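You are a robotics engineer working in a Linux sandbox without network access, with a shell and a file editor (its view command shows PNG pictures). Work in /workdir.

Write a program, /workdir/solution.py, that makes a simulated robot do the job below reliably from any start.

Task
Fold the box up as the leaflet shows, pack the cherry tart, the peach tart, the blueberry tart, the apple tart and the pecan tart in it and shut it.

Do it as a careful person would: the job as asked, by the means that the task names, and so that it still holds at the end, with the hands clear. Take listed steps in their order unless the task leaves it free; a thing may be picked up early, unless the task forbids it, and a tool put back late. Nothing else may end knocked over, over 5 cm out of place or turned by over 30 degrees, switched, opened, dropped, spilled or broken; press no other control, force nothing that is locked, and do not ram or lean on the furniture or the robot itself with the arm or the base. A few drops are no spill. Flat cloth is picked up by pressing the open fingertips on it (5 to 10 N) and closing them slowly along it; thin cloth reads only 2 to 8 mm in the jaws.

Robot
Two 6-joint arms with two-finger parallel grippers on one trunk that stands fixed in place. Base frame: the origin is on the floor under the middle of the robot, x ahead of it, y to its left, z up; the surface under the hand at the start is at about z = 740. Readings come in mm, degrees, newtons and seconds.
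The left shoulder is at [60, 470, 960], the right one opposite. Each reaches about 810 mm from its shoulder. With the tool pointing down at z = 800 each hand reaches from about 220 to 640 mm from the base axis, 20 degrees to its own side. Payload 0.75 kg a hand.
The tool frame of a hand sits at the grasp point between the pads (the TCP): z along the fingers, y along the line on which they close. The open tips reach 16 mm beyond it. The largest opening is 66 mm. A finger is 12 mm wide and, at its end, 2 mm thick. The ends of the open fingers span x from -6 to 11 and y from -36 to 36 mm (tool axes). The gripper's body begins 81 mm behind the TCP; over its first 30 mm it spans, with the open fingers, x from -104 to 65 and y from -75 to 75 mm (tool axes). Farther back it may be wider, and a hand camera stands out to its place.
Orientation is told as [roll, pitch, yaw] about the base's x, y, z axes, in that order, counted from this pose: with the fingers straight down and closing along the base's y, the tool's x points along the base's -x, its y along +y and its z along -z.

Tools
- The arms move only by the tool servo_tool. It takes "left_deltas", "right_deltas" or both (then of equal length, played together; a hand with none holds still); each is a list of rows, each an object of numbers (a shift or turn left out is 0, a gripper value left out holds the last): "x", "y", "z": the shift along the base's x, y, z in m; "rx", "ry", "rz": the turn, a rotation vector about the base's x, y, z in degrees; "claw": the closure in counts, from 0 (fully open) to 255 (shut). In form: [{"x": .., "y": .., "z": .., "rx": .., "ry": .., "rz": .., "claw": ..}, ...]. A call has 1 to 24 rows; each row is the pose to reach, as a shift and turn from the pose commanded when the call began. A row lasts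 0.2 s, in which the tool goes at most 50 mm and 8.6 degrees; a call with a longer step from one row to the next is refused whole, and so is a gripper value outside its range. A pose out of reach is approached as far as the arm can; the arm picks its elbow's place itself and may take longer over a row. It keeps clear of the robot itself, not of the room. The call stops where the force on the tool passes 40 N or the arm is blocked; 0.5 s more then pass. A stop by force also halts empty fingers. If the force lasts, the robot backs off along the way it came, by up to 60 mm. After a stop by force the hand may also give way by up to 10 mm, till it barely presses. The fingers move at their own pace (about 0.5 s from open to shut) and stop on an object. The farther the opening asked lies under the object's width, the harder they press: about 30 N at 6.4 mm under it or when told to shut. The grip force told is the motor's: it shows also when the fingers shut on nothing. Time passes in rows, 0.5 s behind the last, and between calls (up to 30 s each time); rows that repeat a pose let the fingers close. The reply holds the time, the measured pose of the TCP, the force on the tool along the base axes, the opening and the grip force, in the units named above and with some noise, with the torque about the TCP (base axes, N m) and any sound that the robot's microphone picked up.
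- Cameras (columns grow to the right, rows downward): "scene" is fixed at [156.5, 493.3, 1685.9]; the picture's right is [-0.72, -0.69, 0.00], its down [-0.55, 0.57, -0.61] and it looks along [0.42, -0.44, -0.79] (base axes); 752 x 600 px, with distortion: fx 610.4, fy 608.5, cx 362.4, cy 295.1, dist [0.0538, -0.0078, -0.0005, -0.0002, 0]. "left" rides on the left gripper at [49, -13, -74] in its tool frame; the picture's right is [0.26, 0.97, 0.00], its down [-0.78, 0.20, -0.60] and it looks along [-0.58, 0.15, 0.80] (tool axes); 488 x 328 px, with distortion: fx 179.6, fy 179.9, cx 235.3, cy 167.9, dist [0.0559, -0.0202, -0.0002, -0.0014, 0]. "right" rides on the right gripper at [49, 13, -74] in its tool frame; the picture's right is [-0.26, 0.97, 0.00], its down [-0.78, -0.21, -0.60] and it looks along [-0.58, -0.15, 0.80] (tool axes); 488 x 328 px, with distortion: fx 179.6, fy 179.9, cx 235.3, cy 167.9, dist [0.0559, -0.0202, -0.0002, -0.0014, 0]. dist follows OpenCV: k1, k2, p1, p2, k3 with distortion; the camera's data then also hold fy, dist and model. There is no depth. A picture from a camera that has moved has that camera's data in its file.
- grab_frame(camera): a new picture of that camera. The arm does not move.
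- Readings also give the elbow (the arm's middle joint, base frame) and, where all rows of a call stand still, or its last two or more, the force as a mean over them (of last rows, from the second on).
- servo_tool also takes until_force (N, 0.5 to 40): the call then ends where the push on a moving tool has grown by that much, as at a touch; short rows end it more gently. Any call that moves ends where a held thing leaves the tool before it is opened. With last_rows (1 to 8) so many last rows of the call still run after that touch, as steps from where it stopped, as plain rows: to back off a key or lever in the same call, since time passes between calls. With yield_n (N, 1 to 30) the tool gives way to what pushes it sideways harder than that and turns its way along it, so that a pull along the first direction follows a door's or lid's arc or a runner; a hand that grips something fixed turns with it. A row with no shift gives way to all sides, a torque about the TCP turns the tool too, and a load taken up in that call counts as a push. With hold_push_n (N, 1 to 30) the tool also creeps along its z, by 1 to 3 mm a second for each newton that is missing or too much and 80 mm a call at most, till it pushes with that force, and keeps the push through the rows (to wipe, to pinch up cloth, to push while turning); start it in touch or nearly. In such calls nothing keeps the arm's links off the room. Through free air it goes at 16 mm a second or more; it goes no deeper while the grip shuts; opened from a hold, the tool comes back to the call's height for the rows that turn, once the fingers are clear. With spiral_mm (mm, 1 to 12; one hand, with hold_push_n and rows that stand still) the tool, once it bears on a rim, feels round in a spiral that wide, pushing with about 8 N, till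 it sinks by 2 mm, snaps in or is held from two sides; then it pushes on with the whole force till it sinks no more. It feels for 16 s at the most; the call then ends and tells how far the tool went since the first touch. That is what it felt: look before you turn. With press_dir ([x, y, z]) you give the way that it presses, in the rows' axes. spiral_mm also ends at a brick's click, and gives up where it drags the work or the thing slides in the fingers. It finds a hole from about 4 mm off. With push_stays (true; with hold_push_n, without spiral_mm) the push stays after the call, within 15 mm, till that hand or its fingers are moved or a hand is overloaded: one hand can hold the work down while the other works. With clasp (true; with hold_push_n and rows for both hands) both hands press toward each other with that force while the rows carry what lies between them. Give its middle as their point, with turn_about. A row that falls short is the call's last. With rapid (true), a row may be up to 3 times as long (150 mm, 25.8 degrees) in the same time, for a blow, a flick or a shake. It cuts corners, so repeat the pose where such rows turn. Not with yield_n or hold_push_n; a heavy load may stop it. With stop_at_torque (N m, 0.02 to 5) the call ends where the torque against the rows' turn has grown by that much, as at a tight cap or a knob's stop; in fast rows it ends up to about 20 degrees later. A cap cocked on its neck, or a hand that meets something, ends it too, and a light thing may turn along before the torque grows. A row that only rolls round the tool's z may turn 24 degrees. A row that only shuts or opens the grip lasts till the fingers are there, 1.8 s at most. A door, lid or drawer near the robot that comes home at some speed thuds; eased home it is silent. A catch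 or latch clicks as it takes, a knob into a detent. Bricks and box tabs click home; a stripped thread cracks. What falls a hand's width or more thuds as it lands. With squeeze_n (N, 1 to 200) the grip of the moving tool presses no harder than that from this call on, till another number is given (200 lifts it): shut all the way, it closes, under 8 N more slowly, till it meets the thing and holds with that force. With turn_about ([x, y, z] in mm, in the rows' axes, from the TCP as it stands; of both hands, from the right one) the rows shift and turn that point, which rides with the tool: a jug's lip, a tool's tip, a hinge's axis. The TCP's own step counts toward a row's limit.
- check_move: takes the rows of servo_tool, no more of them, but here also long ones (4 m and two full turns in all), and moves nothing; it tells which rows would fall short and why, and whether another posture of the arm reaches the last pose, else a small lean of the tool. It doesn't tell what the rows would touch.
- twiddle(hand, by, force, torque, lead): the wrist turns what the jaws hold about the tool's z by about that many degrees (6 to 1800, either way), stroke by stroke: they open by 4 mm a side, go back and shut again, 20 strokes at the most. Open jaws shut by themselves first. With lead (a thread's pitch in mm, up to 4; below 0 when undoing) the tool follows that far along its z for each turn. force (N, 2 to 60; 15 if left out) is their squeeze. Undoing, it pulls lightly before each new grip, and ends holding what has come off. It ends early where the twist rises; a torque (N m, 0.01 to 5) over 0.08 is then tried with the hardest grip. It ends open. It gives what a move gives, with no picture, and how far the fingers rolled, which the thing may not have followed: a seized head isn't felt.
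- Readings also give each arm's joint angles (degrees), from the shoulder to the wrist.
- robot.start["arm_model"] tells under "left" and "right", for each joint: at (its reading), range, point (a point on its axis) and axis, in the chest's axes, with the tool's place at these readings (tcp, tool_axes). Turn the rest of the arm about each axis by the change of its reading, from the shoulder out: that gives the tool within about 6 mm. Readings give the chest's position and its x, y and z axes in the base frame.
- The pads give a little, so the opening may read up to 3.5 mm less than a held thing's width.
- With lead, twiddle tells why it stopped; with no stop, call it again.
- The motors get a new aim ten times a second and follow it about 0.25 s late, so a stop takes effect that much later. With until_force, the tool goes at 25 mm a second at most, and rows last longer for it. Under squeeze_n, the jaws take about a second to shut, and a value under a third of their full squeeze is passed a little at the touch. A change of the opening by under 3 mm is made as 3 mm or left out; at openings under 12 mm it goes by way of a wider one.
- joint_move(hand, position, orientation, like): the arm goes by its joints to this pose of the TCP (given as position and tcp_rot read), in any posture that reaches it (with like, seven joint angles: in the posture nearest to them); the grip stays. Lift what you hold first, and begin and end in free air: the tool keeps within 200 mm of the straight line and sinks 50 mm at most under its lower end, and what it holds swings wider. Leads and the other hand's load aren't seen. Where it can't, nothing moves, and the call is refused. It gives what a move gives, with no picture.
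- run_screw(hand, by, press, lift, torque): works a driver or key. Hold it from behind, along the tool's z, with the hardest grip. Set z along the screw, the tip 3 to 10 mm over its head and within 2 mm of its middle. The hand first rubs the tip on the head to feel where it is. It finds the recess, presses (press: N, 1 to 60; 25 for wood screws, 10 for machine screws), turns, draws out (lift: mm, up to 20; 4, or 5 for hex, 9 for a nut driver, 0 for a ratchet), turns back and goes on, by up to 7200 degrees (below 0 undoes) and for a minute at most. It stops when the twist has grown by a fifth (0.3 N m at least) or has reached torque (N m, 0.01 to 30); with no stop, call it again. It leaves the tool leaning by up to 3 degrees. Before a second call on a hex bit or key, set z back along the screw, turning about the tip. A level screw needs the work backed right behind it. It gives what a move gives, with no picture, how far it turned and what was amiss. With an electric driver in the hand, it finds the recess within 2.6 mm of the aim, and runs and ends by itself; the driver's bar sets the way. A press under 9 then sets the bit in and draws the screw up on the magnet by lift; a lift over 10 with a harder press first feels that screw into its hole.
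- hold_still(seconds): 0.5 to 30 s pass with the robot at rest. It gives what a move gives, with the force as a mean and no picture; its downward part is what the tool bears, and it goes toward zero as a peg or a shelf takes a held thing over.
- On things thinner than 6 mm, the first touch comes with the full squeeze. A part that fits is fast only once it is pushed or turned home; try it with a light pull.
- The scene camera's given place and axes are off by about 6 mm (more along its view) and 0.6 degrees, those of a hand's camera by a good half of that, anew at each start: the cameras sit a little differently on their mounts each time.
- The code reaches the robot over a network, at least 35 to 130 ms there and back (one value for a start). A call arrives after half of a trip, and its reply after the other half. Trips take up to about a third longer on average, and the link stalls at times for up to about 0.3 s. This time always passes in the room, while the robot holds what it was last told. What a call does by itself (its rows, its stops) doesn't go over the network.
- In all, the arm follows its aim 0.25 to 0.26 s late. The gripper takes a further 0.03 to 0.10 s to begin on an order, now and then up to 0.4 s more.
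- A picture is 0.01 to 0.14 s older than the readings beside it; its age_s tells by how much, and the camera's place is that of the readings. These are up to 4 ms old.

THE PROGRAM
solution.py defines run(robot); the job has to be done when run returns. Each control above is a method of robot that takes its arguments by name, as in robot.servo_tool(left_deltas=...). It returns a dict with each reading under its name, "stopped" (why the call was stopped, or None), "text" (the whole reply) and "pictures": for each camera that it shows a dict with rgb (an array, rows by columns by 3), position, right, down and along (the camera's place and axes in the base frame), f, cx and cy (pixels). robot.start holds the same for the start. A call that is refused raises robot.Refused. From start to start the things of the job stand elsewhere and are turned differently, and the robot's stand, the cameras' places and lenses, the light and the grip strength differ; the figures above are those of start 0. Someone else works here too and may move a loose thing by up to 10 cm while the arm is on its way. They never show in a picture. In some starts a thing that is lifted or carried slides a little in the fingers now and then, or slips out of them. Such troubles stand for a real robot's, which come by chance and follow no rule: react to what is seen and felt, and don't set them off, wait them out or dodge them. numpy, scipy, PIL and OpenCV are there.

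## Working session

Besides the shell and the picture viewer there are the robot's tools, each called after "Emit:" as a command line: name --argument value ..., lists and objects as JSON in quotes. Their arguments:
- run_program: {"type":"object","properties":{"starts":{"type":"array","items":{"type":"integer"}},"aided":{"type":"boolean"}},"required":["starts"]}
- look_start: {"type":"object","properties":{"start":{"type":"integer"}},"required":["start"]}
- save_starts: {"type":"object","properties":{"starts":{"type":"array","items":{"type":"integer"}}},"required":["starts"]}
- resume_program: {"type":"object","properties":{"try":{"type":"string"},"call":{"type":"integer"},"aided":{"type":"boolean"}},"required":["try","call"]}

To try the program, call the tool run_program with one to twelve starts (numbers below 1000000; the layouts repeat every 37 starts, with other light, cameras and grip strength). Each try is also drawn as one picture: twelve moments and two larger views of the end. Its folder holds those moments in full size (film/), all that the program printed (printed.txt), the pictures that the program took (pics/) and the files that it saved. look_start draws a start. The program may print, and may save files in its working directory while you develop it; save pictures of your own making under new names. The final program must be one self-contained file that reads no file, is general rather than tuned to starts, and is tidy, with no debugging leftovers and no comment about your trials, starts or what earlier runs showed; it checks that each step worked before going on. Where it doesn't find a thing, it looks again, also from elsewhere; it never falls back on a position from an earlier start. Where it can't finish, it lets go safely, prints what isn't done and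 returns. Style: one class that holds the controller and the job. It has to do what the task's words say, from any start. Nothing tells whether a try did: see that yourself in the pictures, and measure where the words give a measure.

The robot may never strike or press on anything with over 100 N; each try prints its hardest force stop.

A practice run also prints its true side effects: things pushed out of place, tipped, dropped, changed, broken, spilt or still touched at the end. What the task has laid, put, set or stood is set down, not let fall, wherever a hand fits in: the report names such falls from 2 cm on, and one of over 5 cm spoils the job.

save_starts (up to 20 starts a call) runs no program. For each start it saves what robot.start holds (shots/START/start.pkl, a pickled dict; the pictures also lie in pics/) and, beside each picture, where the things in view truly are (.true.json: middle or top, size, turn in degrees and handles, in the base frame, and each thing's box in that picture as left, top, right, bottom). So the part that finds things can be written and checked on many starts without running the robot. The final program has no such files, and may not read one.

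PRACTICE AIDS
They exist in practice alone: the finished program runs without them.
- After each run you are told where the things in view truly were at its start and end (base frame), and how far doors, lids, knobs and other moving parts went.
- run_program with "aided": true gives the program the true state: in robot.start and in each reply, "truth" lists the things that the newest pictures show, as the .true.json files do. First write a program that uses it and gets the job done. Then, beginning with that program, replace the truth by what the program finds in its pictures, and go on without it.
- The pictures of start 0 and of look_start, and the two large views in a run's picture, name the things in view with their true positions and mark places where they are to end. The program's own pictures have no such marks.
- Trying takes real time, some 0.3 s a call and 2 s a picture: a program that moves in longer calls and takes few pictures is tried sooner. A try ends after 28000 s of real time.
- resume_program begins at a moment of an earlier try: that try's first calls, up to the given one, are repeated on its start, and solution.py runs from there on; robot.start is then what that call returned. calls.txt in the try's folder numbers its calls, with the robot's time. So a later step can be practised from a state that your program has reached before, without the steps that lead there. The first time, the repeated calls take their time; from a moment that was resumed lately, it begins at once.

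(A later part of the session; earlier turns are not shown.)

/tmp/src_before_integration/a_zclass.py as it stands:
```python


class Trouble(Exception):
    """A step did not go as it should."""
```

```bash
cd /workdir && cat src/a_head.py src/a_zclass.py src/b_motion.py
```

```text
"""Fold a mailer box, pack five tarts in it and shut it, with two soft arms.

Lengths are in mm, angles in degrees and forces in N.  The box frame has its origin on the
table under the middle of the box's floor, y toward the lid and z up.
"""
import re
from functools import partial
from itertools import product
from types import SimpleNamespace

import cv2
import numpy as np
from scipy.spatial.transform import Rotation


def vec(*values):
    return np.array(values, float)


def unit(v):
    return np.asarray(v, float) / np.linalg.norm(v)


def sin(angle):
    return np.sin(np.radians(angle))


def cos(angle):
    return np.cos(np.radians(angle))


def heading(v):
    return np.degrees(np.arctan2(v[1], v[0]))


def wrap(angle):
    return (angle + 180) % 360 - 180


def turn(rotvec):
    return Rotation.from_rotvec(np.asarray(rotvec, float), degrees=True).as_matrix()


def rotvec(R):
    return Rotation.from_matrix(R).as_rotvec(degrees=True)


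def about_y(a):
    return np.array([[cos(a), 0, sin(a)], [0, 1, 0], [-sin(a), 0, cos(a)]])


def about_z(a):
    return np.array([[cos(a), -sin(a), 0], [sin(a), cos(a), 0], [0, 0, 1]])


def facing(azimuth, tilt, roll):
    """Tool axes for fingers that point toward an azimuth, tilted from straight down.

    With roll 0 the jaws close level and the camera is underneath; with roll 90 or -90 the
    finger on that side of the tool's y is the lower one."""
    return about_z(azimuth) @ about_y(-tilt) @ DOWN @ about_z(-roll)


X, Y, Z = np.eye(3)
DOWN = np.diag([-1.0, 1.0, -1.0])
TABLE = 740.0

# The arms: waist, shoulder, elbow, forearm roll, wrist pitch, wrist roll.
HANDS = ('left', 'right')
SIDE = {'left': 1.0, 'right': -1.0}
JOINT_MIN = vec(-175, -104, 2, -175, -105, -175)
JOINT_MAX = vec(175, 70, 178, 175, 126, 175)
STIFFNESS = vec(0.75, 4.6, 3.96, 1.36, 0.65, 0.18)  # N m per degree
UPPER_ARM, FOREARM, WRIST = vec(59.55, 0, 300), 300.0, 199.75
WIDE = 66.0
TIP = (3, 0, 16)  # a point of the fingers: tool x, finger (-1, 1, or 0 for between them), tool z
GRASP = (3, 0, 0)


def chain(hand, q):
    """The TCP's pose, and a point and the axis of each joint."""
    s = SIDE[hand]
    shoulder = vec(60, 470 * s, 960)
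    waist = about_z(-s * q[0])
    upper = waist @ about_y(q[1])
    elbow = shoulder + upper @ UPPER_ARM
    fore = upper @ about_y(q[2])
    wrist = elbow + FOREARM * fore[:, 2]
    rolled = fore @ about_z(-s * q[3])
    R = rolled @ about_y(q[4]) @ about_z(-s * q[5])
    points = np.array([shoulder, shoulder, elbow, wrist, wrist, wrist])
    axes = np.array([-s * Z, waist[:, 1], waist[:, 1], -s * fore[:, 2], rolled[:, 1], -s * R[:, 2]])
    return wrist + WRIST * R[:, 2], R, points, axes


def forward(hand, q):
    return chain(hand, q)[:2]


def inverse(hand, p, R, near=None):
    """Joint angles for a TCP pose, with the wrist as near as may be to a given posture."""
    s = SIDE[hand]
    w = p - WRIST * R[:, 2] - vec(60, 470 * s, 960)
    upper, kink = np.linalg.norm(UPPER_ARM), heading(UPPER_ARM[::-2])
    bend = np.degrees(np.arccos(np.clip((w @ w - upper ** 2 - FOREARM ** 2) / (2 * upper * FOREARM), -1, 1)))
    lean = heading((w[2], np.hypot(w[0], w[1]))) - heading((upper + FOREARM * cos(bend), FOREARM * sin(bend)))
    M = (about_z(heading(w)) @ about_y(lean + bend)).T @ R
    pitch = np.degrees(np.arccos(np.clip(M[2, 2], -1, 1)))
    postures = [vec(-s * heading(w), lean - kink, bend + kink, -s * heading(k * M[:2, 2]), k * pitch,
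                    -s * heading((-k * M[2, 0], k * M[2, 1]))) for k in (1, -1)]
    if near is None:
        return postures[0]
    return min((near + wrap(q - near) for q in postures), key=lambda q: np.abs(q - near).sum())


def slack(hand, q):
    """How far each joint sags under gravity, and how far its friction holds it back."""
    p, R, points, axes = chain(hand, q)

    def lever(joint, point):
        return np.cross(point - points[joint], -Z) @ axes[joint] / 1000

    bracket = points[3] - 100 * R[:, 0]
    load = 2.41 * lever(1, points[2]) + 1.18 * lever(1, points[3]) + 0.53 * lever(1, p)
    sag = vec(0, 0.15 + load, 0.3, 2.9 * lever(3, p) + 1.8 * lever(3, bracket),
              1.15 * lever(4, p) + 0.78 * lever(4, bracket), 0)
    return sag, vec(0.18, 0.58 + 0.5 * abs(load), 0.45, 0.2, 0.25, 0.25)


def ease(hand, points, R):
    """By how many degrees fingertips at some places leave the joints within range, and elbow and wrist bent."""
    q = np.array([inverse(hand, point - R @ TIP, R) for point in points])
    return min((q - JOINT_MIN).min(), (JOINT_MAX - q).min(), q[:, 4].min() / 2 - 4, q[:, 2].min() / 2 - 12)


def easy_axes(hand, points, tilts):
    """Axes for level jaws, with the first of some tilts that gets a hand to some places at ease."""
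    outward = heading(np.mean(points, axis=0) - vec(60, 470 * SIDE[hand], 0))
    choices = [facing(outward - SIDE[hand] * inward, tilt, 0) for tilt in tilts for inward in (0, 30, 60, 90)]
    return max(choices, key=lambda R: min(ease(hand, points, R), 4))


# The blank: each panel's parent, the outward normal and the place of its crease, and its outline.
CARD = 3.0


def mirrored(half):
    return half + [(-x, y) for x, y in half[::-1]]


PANELS = {
    'floor': (None, None, 0, mirrored([(91.5, -96.5), (91.5, 96.5)])),
    'front': ('floor', -Y, 96.5, mirrored([(92.9, -145.5), (92.9, -96.5)])),
    'top': ('front', -Y, 144.3, mirrored([(89.2, -151.3), (89.2, -144.3)])),
    'inner': ('top', -Y, 151.3, mirrored([(86, -196.8), (89.2, -151.3)])),
    'back': ('floor', Y, 96.5, mirrored([(92, 96.5), (92, 146)])),
    'lid': ('back', Y, 145, mirrored([(88, 145), (88, 328)])),
    'flap': ('lid', Y, 328, mirrored([(82.6, 328), (70.8, 368.5)])),
}
for sign in (-1, 1):
    for kind, parent, normal, crease, outline in (
            ('side', 'floor', sign * X, 91.5, [(91.5, -94.2), (139.8, -94.2), (139.8, 94.2), (91.5, 94.2)]),
            ('front ear', ('side', sign), -Y, 93.5,
             [(95.3, -152.2), (128.4, -152.2), (138, -133.2), (138, -93.5), (95.3, -93.5)]),
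            ('back ear', ('side', sign), Y, 93.5,
             [(95, 93.5), (138, 93.5), (138, 129.9), (128.2, 149.6), (95, 149.6)]),
            ('wing', 'lid', sign * X, 86.5, [(86.5, 152), (99, 157.5), (110, 168), (120, 181), (127.5, 196),
                                             (127.5, 306.5), (86.5, 320.7)])):
        PANELS[kind, sign] = (parent, normal, crease, [(sign * x, y) for x, y in outline[::sign]])


def folded(panel, angles):
    """Rotation and shift that take a panel from its place in the flat blank to its folded place."""
    parent, normal, crease, _ = PANELS[panel]
    if parent is None:
        return np.eye(3), np.zeros(3)
    R, shift = folded(parent, angles)
    fold, pivot = turn(np.cross(normal, Z) * angles.get(panel, 0)), normal * crease + Z * CARD / 2
    return R @ fold, shift + R @ (pivot - fold @ pivot)


def on_panel(panel, angles, x, y, z=CARD / 2):
    R, shift = folded(panel, angles)
    return R @ vec(x, y, z) + shift


# Views for a left hand, mirrored for the right: x and y looked at, azimuth, tilt, roll, distance.
TART_VIEWS = ((330, 450, 0, 5, 0, 320), (480, 450, 0, 12, 0, 320))
BOX_VIEWS = ((370, 170, 0, 5, 0, 320), (400, 120, -90, 35, 0, 170), (340, 150, -90, 50, 90, 150),
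             (470, 160, -90, 10, 90, 100), (430, 170, -45, 20, -30, 130))
SLOTS = vec((0, 0), (-39, -50), (39, -50), (-39, 50), (39, 50))
HELD = (3, 0, 13)  # where a tart's middle is between the fingers


class BoxJob:
    """The controller and the job."""

    def __init__(self, robot):
        self.robot = robot
        self.state = robot.start
        self.set_frame(0, 0, 0)
        self.angles = {panel: 0.0 for panel in PANELS}
        self.arms = {hand: SimpleNamespace(bias=np.zeros(6), opening=WIDE) for hand in HANDS}
        self.front, self.back, self.near, self.lane = 'left', 'right', 1, 0
        self.calibration, self.tarts, self.packed = self.given_mounts(), {}, {}
        self.clicked = False
        for hand in HANDS:
            self.take_over(hand)

    # ---- Where the arms are ----

    def joints(self, hand):
        """The joint angles as read, refined by the finer reading of the tool's pose."""
        near = np.delete(vec(*self.state[hand + '_joint angles']), 2)
        R = Rotation.from_euler('xyz', self.state[hand + '_tcp_rot'], degrees=True).as_matrix() @ DOWN
        return inverse(hand, vec(*self.state[hand + '_position']), R, near)

    def pose(self, hand):
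        """The TCP's true pose in the base frame."""
        return forward(hand, self.joints(hand) + self.arms[hand].bias)

    def tool_point(self, tip, opening):
        return vec(tip[0], tip[1] * opening / 2, tip[2])

    def place(self, hand, tip=TIP):
        """Where a point of the fingers is, in the box frame."""
        p, R = self.pose(hand)
        return self.to_box(p + R @ self.tool_point(tip, self.state[hand + '_opening']))

    def aimed(self, hand, tip=TIP):
        """Where a point of the fingers was last sent, in the box frame."""
        arm = self.arms[hand]
        return self.to_box(arm.goal[0] + arm.goal[1] @ self.tool_point(tip, arm.opening))

    def to_box(self, point):
        return (point - self.origin) @ self.axes

    def to_base(self, point):
        return self.origin + np.asarray(point, float) @ self.axes.T

    def set_frame(self, x, y, yaw):
        self.box, self.origin, self.axes = vec(x, y, yaw), vec(x, y, TABLE), about_z(yaw)

    # ---- Moving ----

    def take_over(self, hand):
        """Start afresh from where the arm stands, as the robot does after a stop."""
        arm = self.arms[hand]
        arm.q = self.joints(hand)
        arm.command = forward(hand, arm.q - slack(hand, arm.q)[0])
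        arm.goal = self.pose(hand)
        arm.way, arm.trim, arm.force = np.zeros(6), np.zeros(6), np.zeros(3)
        arm.adrift = True

    def command(self, hand, row):
        """The pose to ask for so that the soft arm reaches a row's pose and pushes with its force."""
        arm = self.arms[hand]
        q = inverse(hand, row.p, row.R, arm.q + arm.bias) - arm.bias
        arm.way = arm.way + (np.sign(q - arm.q) - arm.way) * (1 - np.exp(-np.abs(q - arm.q) / 0.06))
        arm.q, arm.goal, arm.opening, arm.force = q, (row.p, row.R), row.opening, row.force
        sag, friction = slack(hand, q)
        p, R, points, axes = chain(hand, q)
        torque = np.sum(np.cross(p + R @ row.tip - points, row.force) * axes, axis=1) / 1000
        asked = q - sag + friction * arm.way + arm.trim + torque / STIFFNESS
        if np.any(asked < JOINT_MIN) or np.any(asked > JOINT_MAX):
            raise RuntimeError(f'the {hand} hand cannot reach its place')
        return asked

    def rows(self, hand, points, R=None, tip=TIP, opening=None, force=None, step=35.0, least=1):
        """Rows that lead a point of the fingers through places in the box frame.

        R and opening are one value, reached at the first place, or one for each place.  The
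        force grows to its new value over the whole way."""
        arm = self.arms[hand]
        points = np.atleast_2d(np.asarray(points, float))
        last = (self.aimed(hand, tip), self.axes.T @ arm.goal[1], arm.opening)
        turns = np.broadcast_to(last[1] if R is None else R, (len(points), 3, 3))
        openings = np.broadcast_to(last[2] if opening is None else opening, len(points))
        path = []
        for target in zip(points, turns, openings):
            shift, swing, gape = target[0] - last[0], rotvec(target[1] @ last[1].T), target[2] - last[2]
            count = int(np.ceil(max(np.linalg.norm(shift) / step, np.linalg.norm(swing) / min(7, step),
                                    abs(gape) / (8 if tip[1] else 22), 1)))
            path += [(last[0] + shift * t, turn(swing * t) @ last[1], last[2] + gape * t)
                     for t in np.arange(1, count + 1) / count]
            last = target
        path += [last] * (least - len(path))
        change = 0 if force is None else self.axes @ vec(*force) - arm.force
        rows = []
        for i, (point, axes, gape) in enumerate(path):
            axes, local = self.axes @ axes, self.tool_point(tip, gape)
            rows.append(SimpleNamespace(p=self.to_base(point) - axes @ local, R=axes, opening=float(gape),
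                                        tip=local, force=arm.force + change * (i + 1) / len(path)))
        return rows

    def play(self, rows, **options):
        """Play rows for one hand or both.  Tells whether they ran to their end."""
        count = max(map(len, rows.values()))
        rows = {hand: own + own[-1:] * (count - len(own)) for hand, own in rows.items()}
        pushes = {hand: arm.force for hand, arm in self.arms.items() if hand not in rows and np.any(arm.force)}
        reached = self.send(rows, options)
        stop = self.state['stopped'] or ''
        for hand, force in pushes.items() if stop else ():
            self.send({hand: self.rows(hand, self.aimed(hand), force=force @ self.axes, least=3)}, {})
        if 'left the tool' in stop:
            # Card that slides out of a pinch ends a call, but does no harm.
            first = min(reached + 1, count - 1)
            return count == 1 or self.play({hand: own[first:] for hand, own in rows.items()}, **options)
        return reached == count

    def steps(self, rows):
        """The poses to ask for, in steps that the robot accepts, each with the number of its row."""
        kept = {hand: dict(vars(self.arms[hand])) for hand in rows}
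        last = {hand: inverse(hand, *self.arms[hand].command, self.arms[hand].q) for hand in rows}
        steps = []
        try:
            for number, together in enumerate(zip(*rows.values())):
                asked = {hand: self.command(hand, row) for hand, row in zip(rows, together)}
                parts = 1
                for hand in rows:
                    (p0, R0), (p1, R1) = forward(hand, last[hand]), forward(hand, asked[hand])
                    parts = max(parts, np.linalg.norm(p1 - p0) / 47, np.linalg.norm(rotvec(R1 @ R0.T)) / 8.1,
                                np.abs(asked[hand] - last[hand]).max() / 8.1)
                for t in np.arange(1, np.ceil(parts) + 1) / np.ceil(parts):
                    steps.append((number, {hand: (*forward(hand, last[hand] + t * (asked[hand] - last[hand])),
                                                  self.arms[hand].opening) for hand in rows}))
                last = asked
        except RuntimeError:
            for hand in rows:
                vars(self.arms[hand]).update(kept[hand])
            raise
        return steps

    def send(self, rows, options):
        """Send rows to the robot.  Tells how many of them it got through."""
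        steps = self.steps(rows)
        size = int(np.ceil(len(steps) / np.ceil(len(steps) / 24)))
        for first in range(0, len(steps), size):
            numbers, poses = zip(*steps[first:first + size])
            self.note(self.robot.servo_tool(**{hand + '_deltas': [self.delta(hand, *pose[hand]) for pose in poses]
                                               for hand in rows}, **options))
            for hand in rows:
                self.arms[hand].command = poses[-1][hand][:2]
            stop = self.state['stopped']
            short = [hand for hand in rows if hand + ' hand out of reach' in self.state['text']]
            for hand in HANDS if stop else short:
                self.take_over(hand)
            if stop or short:
                row = re.search(r'row (\d+)', stop or '')
                return numbers[min(int(row.group(1)), len(numbers)) - 1 if row else 0]
        return steps[-1][0] + 1

    def delta(self, hand, p, R, opening):
        p0, R0 = self.arms[hand].command
        values = (*(p - p0) / 1000, *rotvec(R @ R0.T), np.clip(255 * (1 - opening / WIDE), 0, 255))
        return dict(zip(('x', 'y', 'z', 'rx', 'ry', 'rz', 'claw'), map(float, values)))

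    def note(self, reply):
        self.state = reply
        self.clicked |= 'click' in reply['text']

    def wait(self, seconds):
        self.note(self.robot.hold_still(seconds=seconds))

    def move(self, hand, *way, **how):
        if not self.attempt(hand, *way, **how):
            raise RuntimeError(f'the {hand} hand was stopped')

    def attempt(self, hand, points, R=None, tip=TIP, opening=None, force=None, step=35.0, least=1, **options):
        """Move where a stop does no harm."""
        return self.play({hand: self.rows(hand, points, R, tip, opening, force, step, least)}, **options)

    def settle(self, hand):
        """In free air, take what the arm is off by into its later commands."""
        arm = self.arms[hand]
        arm.trim = np.clip(arm.trim + arm.q - self.joints(hand), -1.5, 1.5)

    def stay(self, hand):
        """Take the place where the hand has got to for its aim."""
        arm = self.arms[hand]
        arm.q, arm.goal = self.joints(hand), self.pose(hand)

    def push(self, hand):
        """The force with which the hand reads to push, in the box frame."""
        return -vec(*self.state[hand + '_force']) @ self.axes

    def swing(self, hand, point, R, tip=TIP, opening=None):
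        """Go through free air to a pose in the box frame by the joints, which suits large turns."""
        arm = self.arms[hand]
        end = self.rows(hand, point, R, tip, opening, (0, 0, 0))[-1]
        start, goal = arm.q + arm.bias, inverse(hand, end.p, end.R)
        if arm.adrift:
            self.anchor(hand)
        arm.trim = np.zeros(6)
        count = int(np.ceil(max(np.max(np.abs(goal - start) / vec(4, 4, 4, 7, 7, 7)), 3)))
        rows = []
        for t in np.arange(1, count + 1) / count:
            p, axes = forward(hand, start + t * (goal - start))
            rows.append(SimpleNamespace(**{**vars(end), 'p': p, 'R': axes}))
        if not self.play({hand: rows}):
            raise RuntimeError(f'the {hand} hand was stopped')

    def anchor(self, hand):
        """Make the commanded pose known exactly again."""
        arm = self.arms[hand]
        p, R = forward(hand, arm.q - slack(hand, arm.q)[0])
        self.state = self.robot.joint_move(
            hand=hand, position=p.tolist(), like=np.insert(arm.q, 2, 0).tolist(),
            orientation=Rotation.from_matrix(R @ DOWN).as_euler('xyz', degrees=True).tolist())
        arm.command, arm.way, arm.adrift = (p, R), np.zeros(6), False

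    def travel(self, hand, point, R, tip=TIP, opening=None, height=90.0, step=35.0):
        """Rise, cross over at a safe height and come down to a place."""
        here = self.aimed(hand)
        if here[2] < height - 1:
            self.move(hand, vec(*here[:2], height), force=(0, 0, 0))
        self.swing(hand, vec(*point[:2], max(height, point[2])), R, tip, opening)
        if point[2] < height:
            self.move(hand, point, tip=tip, step=step)

    def approach(self, hand, point, R, tip=TIP, opening=None, height=90.0):
        """Come down to a place at the box, with a last look at the box from above that place."""
        above = vec(*point[:2], height)
        self.travel(hand, above, R, tip, opening, height)
        if height > 50 and not self.glance(hand):
            self.inspect(hand)
            self.travel(hand, above, R, tip, opening, height)
        self.move(hand, [above, point], R, tip)

    def press(self, hand, x, y, R, force, looking=True):
        """Hold the card down with the shut fingers."""
        there = np.any(self.arms[hand].force) and np.linalg.norm(self.aimed(hand)[:2] - (x, y)) < 80
        self.let_up(hand)
        (self.approach if looking and not there else self.travel)(hand, (x, y, 14), R, opening=0, height=14 if there else 90)
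        self.move(hand, (x, y, CARD + 1), step=4)
        self.move(hand, (x, y, CARD + 1), force=(0, 0, -force), least=4)

    def let_up(self, hand):
        """Take the push off a hand and lift it clear of the card."""
        if np.any(self.arms[hand].force):
            here = self.place(hand)
            self.move(hand, here + Z, force=(0, 0, 0), least=3)
            self.move(hand, here + 14 * Z, step=7)

    def release(self, hand, opening):
        """Open the fingers in one step, and only then lift the limit on their squeeze."""
        self.arms[hand].opening = opening
        self.attempt(hand, self.place(hand), force=(0, 0, 0), least=4)
        self.attempt(hand, self.aimed(hand), squeeze_n=200)

    def touch_down(self, hand, tip):
        """Lower a fingertip in small steps until it lags behind, and tell its height there."""
        start, lags, pushes = self.aimed(hand, tip), [], []
        for depth in np.arange(0, 8, 0.7):
            self.move(hand, start - depth * Z, tip=tip)
            lags.append(self.place(hand, tip)[2] - self.aimed(hand, tip)[2])
            pushes.append(-self.push(hand)[2])
            if lags[-1] > min(lags) + 1.7 or (pushes[-1] > min(pushes) + 4.5 and lags[-1] > min(lags) + 0.6):
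                break
        self.stay(hand)
        return self.place(hand, tip)[2]
```

```bash
cd /workdir && cat src/d_look.py src/g_pack.py src/h_shut.py src/j_job.py src/z_dev.py
```

```text
    # ---- Looking ----

    def belief(self):
        return {**self.calibration, **self.angles, 'box': self.box}

    def shoot(self, camera):
        data = self.robot.grab_frame(camera=camera)['pictures'][camera]
        return picture(camera, data, self.joints(camera) if camera in HANDS else None)

    def given_mounts(self):
        """How the cameras are mounted by the robot's own account."""
        mounts = {('bias', hand): np.zeros(6) for hand in HANDS}
        for camera, data in self.state['pictures'].items():
            p, R = self.pose(camera) if camera in HANDS else (np.zeros(3), np.eye(3))
            axes = Rotation.from_matrix(vec(data['right'], data['down'], data['along']).T).as_matrix()
            mounts['axes', camera], mounts['mount', camera] = R.T @ axes, vec(*(data['position'] - p) @ R, 0, 0, 0)
        return mounts

    def view(self, x, y, azimuth, tilt, roll, distance):
        """Take a picture with each hand, from places that mirror each other."""
        for hand, side in SIDE.items():
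            R = facing(azimuth * side, tilt, roll * side)
            point = self.to_box(vec(x, y * side, TABLE) - distance * R[:, 2])
            self.travel(hand, point, self.axes.T @ R, GRASP, WIDE, height=point[2])
        self.wait(0.5)
        return [self.shoot(hand) for hand in HANDS]

    def survey(self):
        """Find the flat blank and the tarts, and learn from the blank how arms and cameras truly stand."""
        sides = [shot for view in TART_VIEWS for shot in self.view(*view)] + [self.shoot('scene')]
        shots = [shot for view in BOX_VIEWS for shot in self.view(*view)] + [self.shoot('scene')]
        belief, misfits = calibrate(shots, {**self.belief(), 'box': vec(400, 0, 180)}, shots[:2] + shots[-1:])
        self.expect(misfits < 2, 'the pictures of the blank do not agree')
        self.calibration = {key: belief[key] for key in self.calibration}
        self.set_frame(*belief['box'])
        for hand in HANDS:
            self.arms[hand].bias = belief['bias', hand]
            self.stay(hand)
        self.near = 1 if cos(self.box[2]) < 0 else -1
        self.front, self.back = HANDS[::self.near]
        self.spot_tarts(sides)

    def glance(self, hand, *panels):
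        """Find the box and the angles of some panels from where a hand stands.  Tells if they were plain."""
        shots = [self.shoot(hand), self.shoot('scene')]
        belief, share = track(shots, self.belief(), panels, False)
        if share < 0.8:
            other, other_share = track(shots, self.belief(), panels, True)
            if other_share > share + 0.05:
                belief, share = other, other_share
        if share > 0.65:
            self.set_frame(*belief['box'])
            self.angles = {panel: belief[panel] for panel in PANELS}
        return share > 0.65

    def headroom(self):
        """A height at which the fingers pass over all of the box."""
        return max(edge_ends(placed(self.angles), slice(None))[0, :, 2].max() + 45, 130)

    def inspect(self, hand, *panels):
        """Look at the box from above, and from other places while a doubt remains."""
        end, height = self.end_of(hand), self.headroom()
        x, y, z = edge_ends(placed(self.angles), carried_by(panels or ['floor']))[0].mean(0)
        self.let_up(hand)
        for tilt, skew, least in ((12, 30, 90), (25, 0, 90), (45, 15, 140), (35, 45, 180)):
            R = self.lengthwise(hand, tilt, upright=False, skew=skew)
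            spot = vec(np.clip(x, -50, 50), y, z) - R[:, 2] * (height - z) / cos(tilt)
            spot[1] = end * max(end * spot[1], least)
            if ease(hand, [self.to_base(spot)], self.axes @ R) > 2:
                self.travel(hand, spot, R, opening=WIDE, height=height)
                if self.glance(hand, *panels):
                    return
        raise RuntimeError('the box cannot be made out')

    def look(self, hand, *panels):
        if not self.glance(hand, *panels):
            self.inspect(hand, *panels)

    def spot_tarts(self, shots):
        """Note the tarts that some pictures show on either side of the table, outside the box."""
        sightings = [sighting for shot in shots for hand, side in SIDE.items() if shot.camera in (hand, 'scene')
                     for sighting in sight_tarts(shot, self.belief(), vec(500, 300 * side, ON_BOARD), 400)
                     if np.abs(self.to_box(sighting[2])[:2]).max() > 95]
        self.tarts = name_tarts(sightings, [name for name in FILLINGS if name not in self.packed])

    def expect(self, condition, complaint):
        if not condition:
            raise RuntimeError(complaint)

    # ---- Packing ----

    def crossing(self, hand):
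        """The height at which a hand goes to and from the box."""
        return self.headroom() + 15 if hand == self.back else 90

    def holds_tart(self, hand):
        return self.arms[hand].opening == 0 and 30 < self.state[hand + '_opening'] < 56

    def count_in(self, hand, name):
        """Take a tart for packed if a hand sees one more in the box than there was."""
        sightings = sight_tarts(self.shoot(hand), self.belief(), vec(*self.box[:2], IN_BOX), 70)
        for middle in name_tarts(sightings, FILLINGS).values():
            place = self.to_box(middle)[:2]
            if np.abs(place).max() < 75 and all(np.linalg.norm(place - other) > 30 for other in self.packed.values()):
                self.packed[name] = place
                return True
        return False

    def hover(self, hand, middle, above, tilt, height=0.0):
        """Bring the open fingers over a tart and take a picture."""
        way = (middle, vec(*middle[:2], TABLE + max(self.crossing(hand), 140)))
        point = self.to_box(middle) + above * Z
        self.travel(hand, point, self.axes.T @ easy_axes(hand, way, range(tilt, 42, 3)), HELD, WIDE, max(height, point[2]))
        return self.shoot(hand)

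    def pick(self, hand, name, tilt):
        """Find a tart from above, take it gently by its rim and lift it."""
        middle = self.tarts.pop(name)
        shot = self.hover(hand, middle, 120, tilt, self.crossing(hand))
        places = [place for _, _, place in sight_tarts(shot, self.belief(), middle, 120)
                  if np.abs(self.to_box(place)[:2]).max() > 95
                  and all(np.linalg.norm(place - other) > 25 for other in self.tarts.values())]
        self.expect(places, 'it is not where it was')
        middle = min(places, key=lambda place: np.linalg.norm(place - middle))
        shot = self.hover(hand, middle, 45, tilt)
        ray = camera_pose(shot, self.belief())[0] - middle
        for height in (ON_BOARD, ON_TABLE):
            share, middle, by_size = measure_tart(shot, self.belief(), name, middle + ray * (height - middle[2]) / ray[2])
            if by_size[2] > height - 5:
                break
        self.expect(share > 0.5, 'it is not where it was')
        point = self.to_box(middle)
        self.move(hand, [point + 15 * Z, point], tip=HELD, step=10)
        self.move(hand, point, tip=HELD, opening=0, least=8, squeeze_n=3.5)
        self.move(hand, point + 40 * Z, tip=HELD, step=12)
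        self.expect(self.holds_tart(hand), 'it is not in the fingers')

    def put(self, hand, slot):
        """Carry the tart in the fingers level to the box, and set it down on its floor."""
        point, tilt = vec(*slot, IN_BOX - TABLE + 1.5), np.degrees(np.arccos(-self.arms[hand].goal[1][2, 2]))
        R = self.lengthwise(hand, tilt, upright=False)
        self.travel(hand, (*slot, 90), R, HELD, height=self.crossing(hand))
        self.glance(hand)
        self.expect(self.holds_tart(hand), 'it has slipped from the fingers')
        self.attempt(hand, [(*slot, 80), point + 15 * Z, point], R, HELD, step=10)
        self.release(hand, 58)
        self.move(hand, (*slot, 90), tip=HELD, step=15)

    def free_slot(self, hand):
        """A place in the box with room for a tart: the middle, or else one at the hand's own end."""
        def merit(slot):
            room = min([52, *(np.linalg.norm(slot - other) for other in self.packed.values())])
            return room, not np.any(slot), slot[1] * self.end_of(hand)

        return max(SLOTS, key=merit)

    def pack(self, name):
        self.shift(405, self.lane, 0)
        if name not in self.tarts:
            self.make_way(self.front)
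            self.inspect(self.front)
            if self.count_in(self.front, name):
                return
            self.spot_tarts([shot for view in TART_VIEWS for shot in self.view(*view)] + [self.shoot('scene')])
        self.expect(name in self.tarts, 'it cannot be found')
        hand = HANDS[int(self.tarts[name][1] < 0)]
        slot = self.free_slot(hand)
        tilt = max(range(12, 40, 3), key=lambda tilt: min(4, ease(
            hand, [self.to_base((*slot, 10))], self.axes @ self.lengthwise(hand, tilt, upright=False))))
        self.make_way(hand)
        self.pick(hand, name, tilt)
        self.put(hand, slot)
        self.expect(self.count_in(hand, name), 'it is not seen in the box')

    # ---- Shutting ----

    def swing_lid(self):
        """Push the lid most of the way over, while the other hand keeps the box from sliding."""
        front, back = self.front, self.back
        rest = vec(self.angles['back'] - 10, self.angles['lid'])

        def behind(wall, lid, y=250.0):
            return on_panel('lid', {'back': wall, 'lid': lid}, 0, y, -1)

        self.let_up(front)
        self.travel(front, (0, -112, 30), self.lengthwise(front, 56), opening=0, height=110)
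        self.move(front, (0, -100, 30), step=6)
        self.travel(back, behind(*rest, 360), self.lengthwise(back, 72), opening=0, height=220)
        self.move(back, [behind(*a) for a in np.linspace((*rest, 295), (82, max(6, rest[1]), 250), 7)], step=15)
        self.move(back, [behind(86, a) for a in np.linspace(max(6, rest[1]) + 8, 66, 8)],
                  np.array([self.lengthwise(back, t) for t in np.linspace(70, 50, 8)]), step=10)
        self.angles.update(back=86, lid=68)

    def tuck_flap(self):
        """Take the lid's corner between the fingers, push the flap in, lower the lid and press it home."""
        front, back = self.front, self.back
        high = (3, -SIDE[front], 16)

        def corner(*stages, above=0.0, **how):
            points, turns, gapes = [], [], []
            for lid, flap in stages:
                angles = {'back': 88, 'lid': lid, 'flap': flap}
                top = on_panel('lid', angles, 0, 303, 0)
                span = top - on_panel('flap', angles, 0, 356, 0)
                points.append(top + above * Z)
                turns.append(self.lengthwise(front, heading(span[1:])))
                gapes.append(np.linalg.norm(span))
            return self.rows(front, points, np.array(turns), high, gapes, **how)

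        self.move(front, [(0, -165, 60), (0, -165, 160)], step=25)
        flap = self.angles['flap']
        self.play({front: corner((66, flap), above=30, step=25)})
        self.glance(front, 'lid')
        self.play({front: corner((66, flap), (72, flap), step=5)})
        self.move(back, self.aimed(back) + vec(0, 15, 25), step=10)
        self.move(back, [(0, 120, 100), (0, 120, 40)], self.lengthwise(back, 40), step=25)
        stand = vec(0, 100, 40)
        self.move(back, stand, step=5)
        rows = corner((72, 70), (72, 88), (73, 108), force=(0, 1.7, 0), step=7)
        self.play({front: rows, back: self.rows(back, stand, force=(0, -1.7, 0), least=len(rows))})
        self.play({front: corner((77, 106), (85, 102), step=3)})
        top = self.aimed(front, high)
        rows = self.rows(front, [top, top], np.array([self.lengthwise(front, t) for t in (33, 12)]), high, (34, 60),
                         force=(0, 0, 0), step=4)
        self.play({front: rows, back: self.rows(back, stand + 3 * Y, force=(0, 0, 0), least=len(rows))})
        self.move(front, (0, -61.5, 51), tip=high, step=3, least=8)
        self.wait(6)
        self.move(back, self.aimed(back) + vec(0, 25, 25), force=(0, 0, 0), step=8)
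        self.stand_back(back)
        self.angles.update(back=89, lid=91, flap=89)
        self.inspect(front, 'back', 'lid')

    def shut(self):
        self.shift(405, self.lane, 0)
        self.swing_lid()
        self.tuck_flap()
        self.expect(self.angles['back'] + self.angles['lid'] > 175, 'the lid does not stay shut')

    # ---- The job ----

    def stages(self):
        """What is to be done, in its order: its name, the step, and the panels that the step may leave anywhere."""
        yield 'find the blank', self.survey, None
        self.choose_lane(-235, 369, 50)
        ways = (-self.near, self.near)
        for k in ways:
            yield 'raise a side', partial(self.fold_side, k), (('side', k), ('front ear', k), ('back ear', k))
        for hand, ear in ((self.front, 'front ear'), (self.back, 'back ear')):
            for k in ways:
                yield 'turn an ear in', partial(self.fold_ear, hand, k), (('side', k), (ear, k))
        yield 'lock the front wall', self.fold_front, ('front', 'top', 'inner')
        for k in ways[::-1]:
            yield 'fold a wing of the lid', partial(self.fold_wing, k), ('back', 'lid', ('wing', k))
        yield "fold the lid's flap", self.fold_flap, ('back', 'lid', 'flap')
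        self.choose_lane(-130, 315, 20)
        for name in FILLINGS:
            yield f'pack the {name} tart', partial(self.pack, name), ('back', 'lid')
        yield 'shut the box', self.shut, ('back', 'lid', 'flap')

    def let_go(self):
        """Set down what a hand carries, open both, draw them back along their fingers and lift them clear."""
        for hand in HANDS:
            if self.holds_tart(hand):
                self.attempt(hand, (*self.aimed(hand)[:2], 8), step=5, until_force=8)
            self.release(hand, min(self.state[hand + '_opening'] + 20, WIDE))
            here, along = self.aimed(hand), self.pose(hand)[1][:, 2] @ self.axes
            if here[2] < self.headroom():
                back = here - 40 * along * (1, 1, along[2] < 0)
                self.attempt(hand, [back, (*back[:2], max(back[2], self.headroom()))], step=15)

    def withdraw(self):
        self.let_go()
        for hand, side in SIDE.items():
            self.travel(hand, self.to_box(vec(380, 330 * side, TABLE + 250)), self.axes.T @ facing(0, 0, 0), height=250)

    def achieve(self, name, step, panels):
        """Do a step; where it fails, let go, see how things stand and try again."""
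        for attempt in range(4):
            try:
                if attempt:
                    self.let_go()
                if attempt and panels is not None:
                    self.inspect(self.back if 'lid' in panels else self.front, *panels)
                step()
                return True
            except (RuntimeError, self.robot.Refused) as trouble:
                print(f'Trying to {name}: {trouble}.')
        return False

    def run(self):
        stages = self.stages()
        for name, step, panels in stages:
            if not self.achieve(name, step, panels):
                print('Not done:', ', '.join(dict.fromkeys([name, *(stage[0] for stage in stages)])))
                break
        self.achieve('withdraw', self.withdraw, None)

import builtins,pickle,traceback
np.set_printoptions(precision=1,suppress=True,linewidth=200)
OUT=open('out.txt','w')
def print(*a,**k): builtins.print(*a,**k,file=OUT,flush=True)
NAMES={'front':'front wall','top':'wall top','inner':'inner wall','back':'back wall','lid':'lid','flap':'lid flap'}
for s_,n_ in ((-1,'left'),(1,'right')):
    for k_,m_ in (('side','side'),('front ear','front ear'),('back ear','back ear'),('wing','lid wing')): NAMES[k_,s_]=n_+' '+m_
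SHORT={k:(k if isinstance(k,str) else {'side':'S','front ear':'FE','back ear':'BE','wing':'W'}[k[0]]+'-+'[k[1]>0]) for k in NAMES}
class Logged:
    def __init__(s,r): s.r=r;s.start=r.start;s.Refused=r.Refused;s.log=[];s.job=None;s.truth={};s.marks=[]
    def __getattr__(s,name):
        f=getattr(s.r,name)
        def call(**k):
            r=f(**k);j=s.job
            if name=='grab_frame': s.truth.update({t['name']:t for t in r.get('truth') or []})
            s.log.append(dict(kind='pic' if name=='grab_frame' else name,r={a:v for a,v in (j.state if name=='grab_frame' else r).items() if a not in('pictures','truth')},
                pics={c:{a:v for a,v in p.items() if a!='rgb'} for c,p in r.get('pictures',{}).items()} if name=='grab_frame' else {},truth=r.get('truth') if name=='grab_frame' else None,
                arms={h:dict(vars(a)) for h,a in j.arms.items()},belief=j.belief(),where=where()))
            for l in r.get('text','').split('\n'):
                if 'heard' in l or 'out of reach' in l: print(f'   !{len(s.log)}',where(),l[:110])
            if r.get('stopped'): print(f'   !{len(s.log)}',where(),r['stopped'][:70])
            return r
        return call
def where():
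    f=[f for f in traceback.extract_stack() if f.name not in('call','where','send','play','move','attempt','swing','travel','anchor','follow','shoot','glance','look','wait','<listcomp>','<genexpr>','approach','press','expect')][-1];return f'{f.name}:{f.lineno}'
def true_frame(truth):
    T={t['name'][4:]:t for t in truth or []};A=[];B=[]
    if '' in T: A.append((0,0));B.append(T['']['centre'][:2])
    for n,p in {'left side':(-91.5,0),'right side':(91.5,0),'front wall':(0,-96.5),'back wall':(0,96.5)}.items():
        if n in T: A.append(p);B.append(T[n]['pivot'][:2])
    if len(A)<2: return (*B[0],T['']['yaw']) if '' in T else None
    A=np.array(A,float);B=np.array(B);a=A-A.mean(0);c=B-B.mean(0)
    yaw=heading(((a*c).sum(),(a[:,0]*c[:,1]-a[:,1]*c[:,0]).sum()));return (*(B.mean(0)-about_z(yaw)[:2,:2]@A.mean(0)),yaw)
def true_angles(truth):
    T={t['name'][4:]:t for t in truth or []};A={k:T[n]['now'] for k,n in NAMES.items() if n in T};f=true_frame(truth)
    if 'flap' in A and 'back' in A and 'lid' not in A and f:
        d=(vec(*T['lid flap']['pivot'])-vec(f[0],f[1],TABLE))@about_z(f[2])-on_panel('back',A,0,145);A['lid']=wrap(heading(d[1:])-A['back'])
    return A
def plain(o):
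    if isinstance(o,np.ndarray): return ('A',o.tolist())
    if isinstance(o,SimpleNamespace): return ('N',plain(vars(o)))
    if isinstance(o,dict): return {k:plain(v) for k,v in o.items() if k not in('pictures','truth','robot')}
    if isinstance(o,(tuple,list)): return ('T',[plain(v) for v in o])
    return o.item() if isinstance(o,np.generic) else o
def unplain(o):
    if isinstance(o,dict): return {k:unplain(v) for k,v in o.items()}
    if isinstance(o,tuple): return np.array(o[1]) if o[0]=='A' else SimpleNamespace(**unplain(o[1])) if o[0]=='N' else tuple(unplain(v) for v in o[1])
    return o
_track=track;SHARES=[]
def track(*a):
    r=_track(*a);SHARES.append('%.2f'%r[1]);return r
class Dev(BoxJob):
    def glance(s,hand,*panels):
        s.robot.truth={};SHARES.clear();old=s.box;ok=super().glance(hand,*panels);T=list(s.robot.truth.values());f=true_frame(T);A=true_angles(T)
        d=lambda b:'(%.0f %.0f %.0f)'%(*s.to_box(vec(*b[:2],0))[:2],wrap(b[2]-s.box[2]))
        tl=[t['tilt'] for t in T if t['name']=='box' and t['tilt']]
        print(f'[{len(s.robot.log)-1} {hand[0]} {where().split(":")[0]}]','/'.join(SHARES),'' if ok else 'FAIL','was'+d(old),*(['true'+d(f)] if f else []),*(['tilt',*tl] if tl else []),
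              *[f'{SHORT[p]}={s.angles[p]:.0f}'+(f'/{A[p]:.0f}' if p in A else '') for p in NAMES if p in panels or (p in A and p!='top' and abs(A[p]-s.angles[p])>7)]);return ok
    def show(s,h,tip=TIP,tag=''):
        print(f'#{len(s.robot.log)} {h[0]} {tag} goal',s.aimed(h,tip),'err',s.place(h,tip)-s.aimed(h,tip),'F',np.round(vec(*s.state[h+'_force'])@s.axes).astype(int),'op',s.state[h+'_opening'])
    def count_in(s,hand,name):
        s.robot.truth={};ok=super().count_in(hand,name);t=s.robot.truth.get(name+' tart');print('   in box',ok and s.packed[name],t and s.to_box(vec(*t['centre'])));return ok
    def survey(s):
        super().survey();print('box',s.box,'bias',*[a.bias for a in s.arms.values()],'tarts',{k[:3]:v[:2].round().astype(int).tolist() for k,v in s.tarts.items()})
    def achieve(s,name,step,panels):
        s.stage=getattr(s,'stage',-1)+1
        if s.stage<FIRST: return True
        if s.stage>LAST: raise KeyboardInterrupt
        s.robot.marks.append((s.stage,len(s.robot.log),plain(vars(s))));print(f'== {s.stage} {name} call {len(s.robot.log)} t {s.state["time_s"]:.0f} box',s.box.round(),'lane',s.lane)
        return super().achieve(name,step,panels)
    def expect(s,c,complaint):
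        if not c: print('   EXPECT',where())
        super().expect(c,complaint)
FIRST,LAST,STATE=0,99,None
def run(robot):
    r=Logged(robot);j=Dev(r);r.job=j
    if STATE: vars(j).update(unplain(STATE));j.stage=-1
    try: j.run()
    except KeyboardInterrupt: pass
    except Exception as e: print('EXC',repr(e),*[f'\n  {f.name}: {f.line[:130]}' for f in traceback.extract_tb(e.__traceback__)][-4:])
    print('time',j.state['time_s'],'calls',len(r.log));pickle.dump(r.log,open('log.pkl','wb'));pickle.dump(r.marks,open('marks.pkl','wb'))
```

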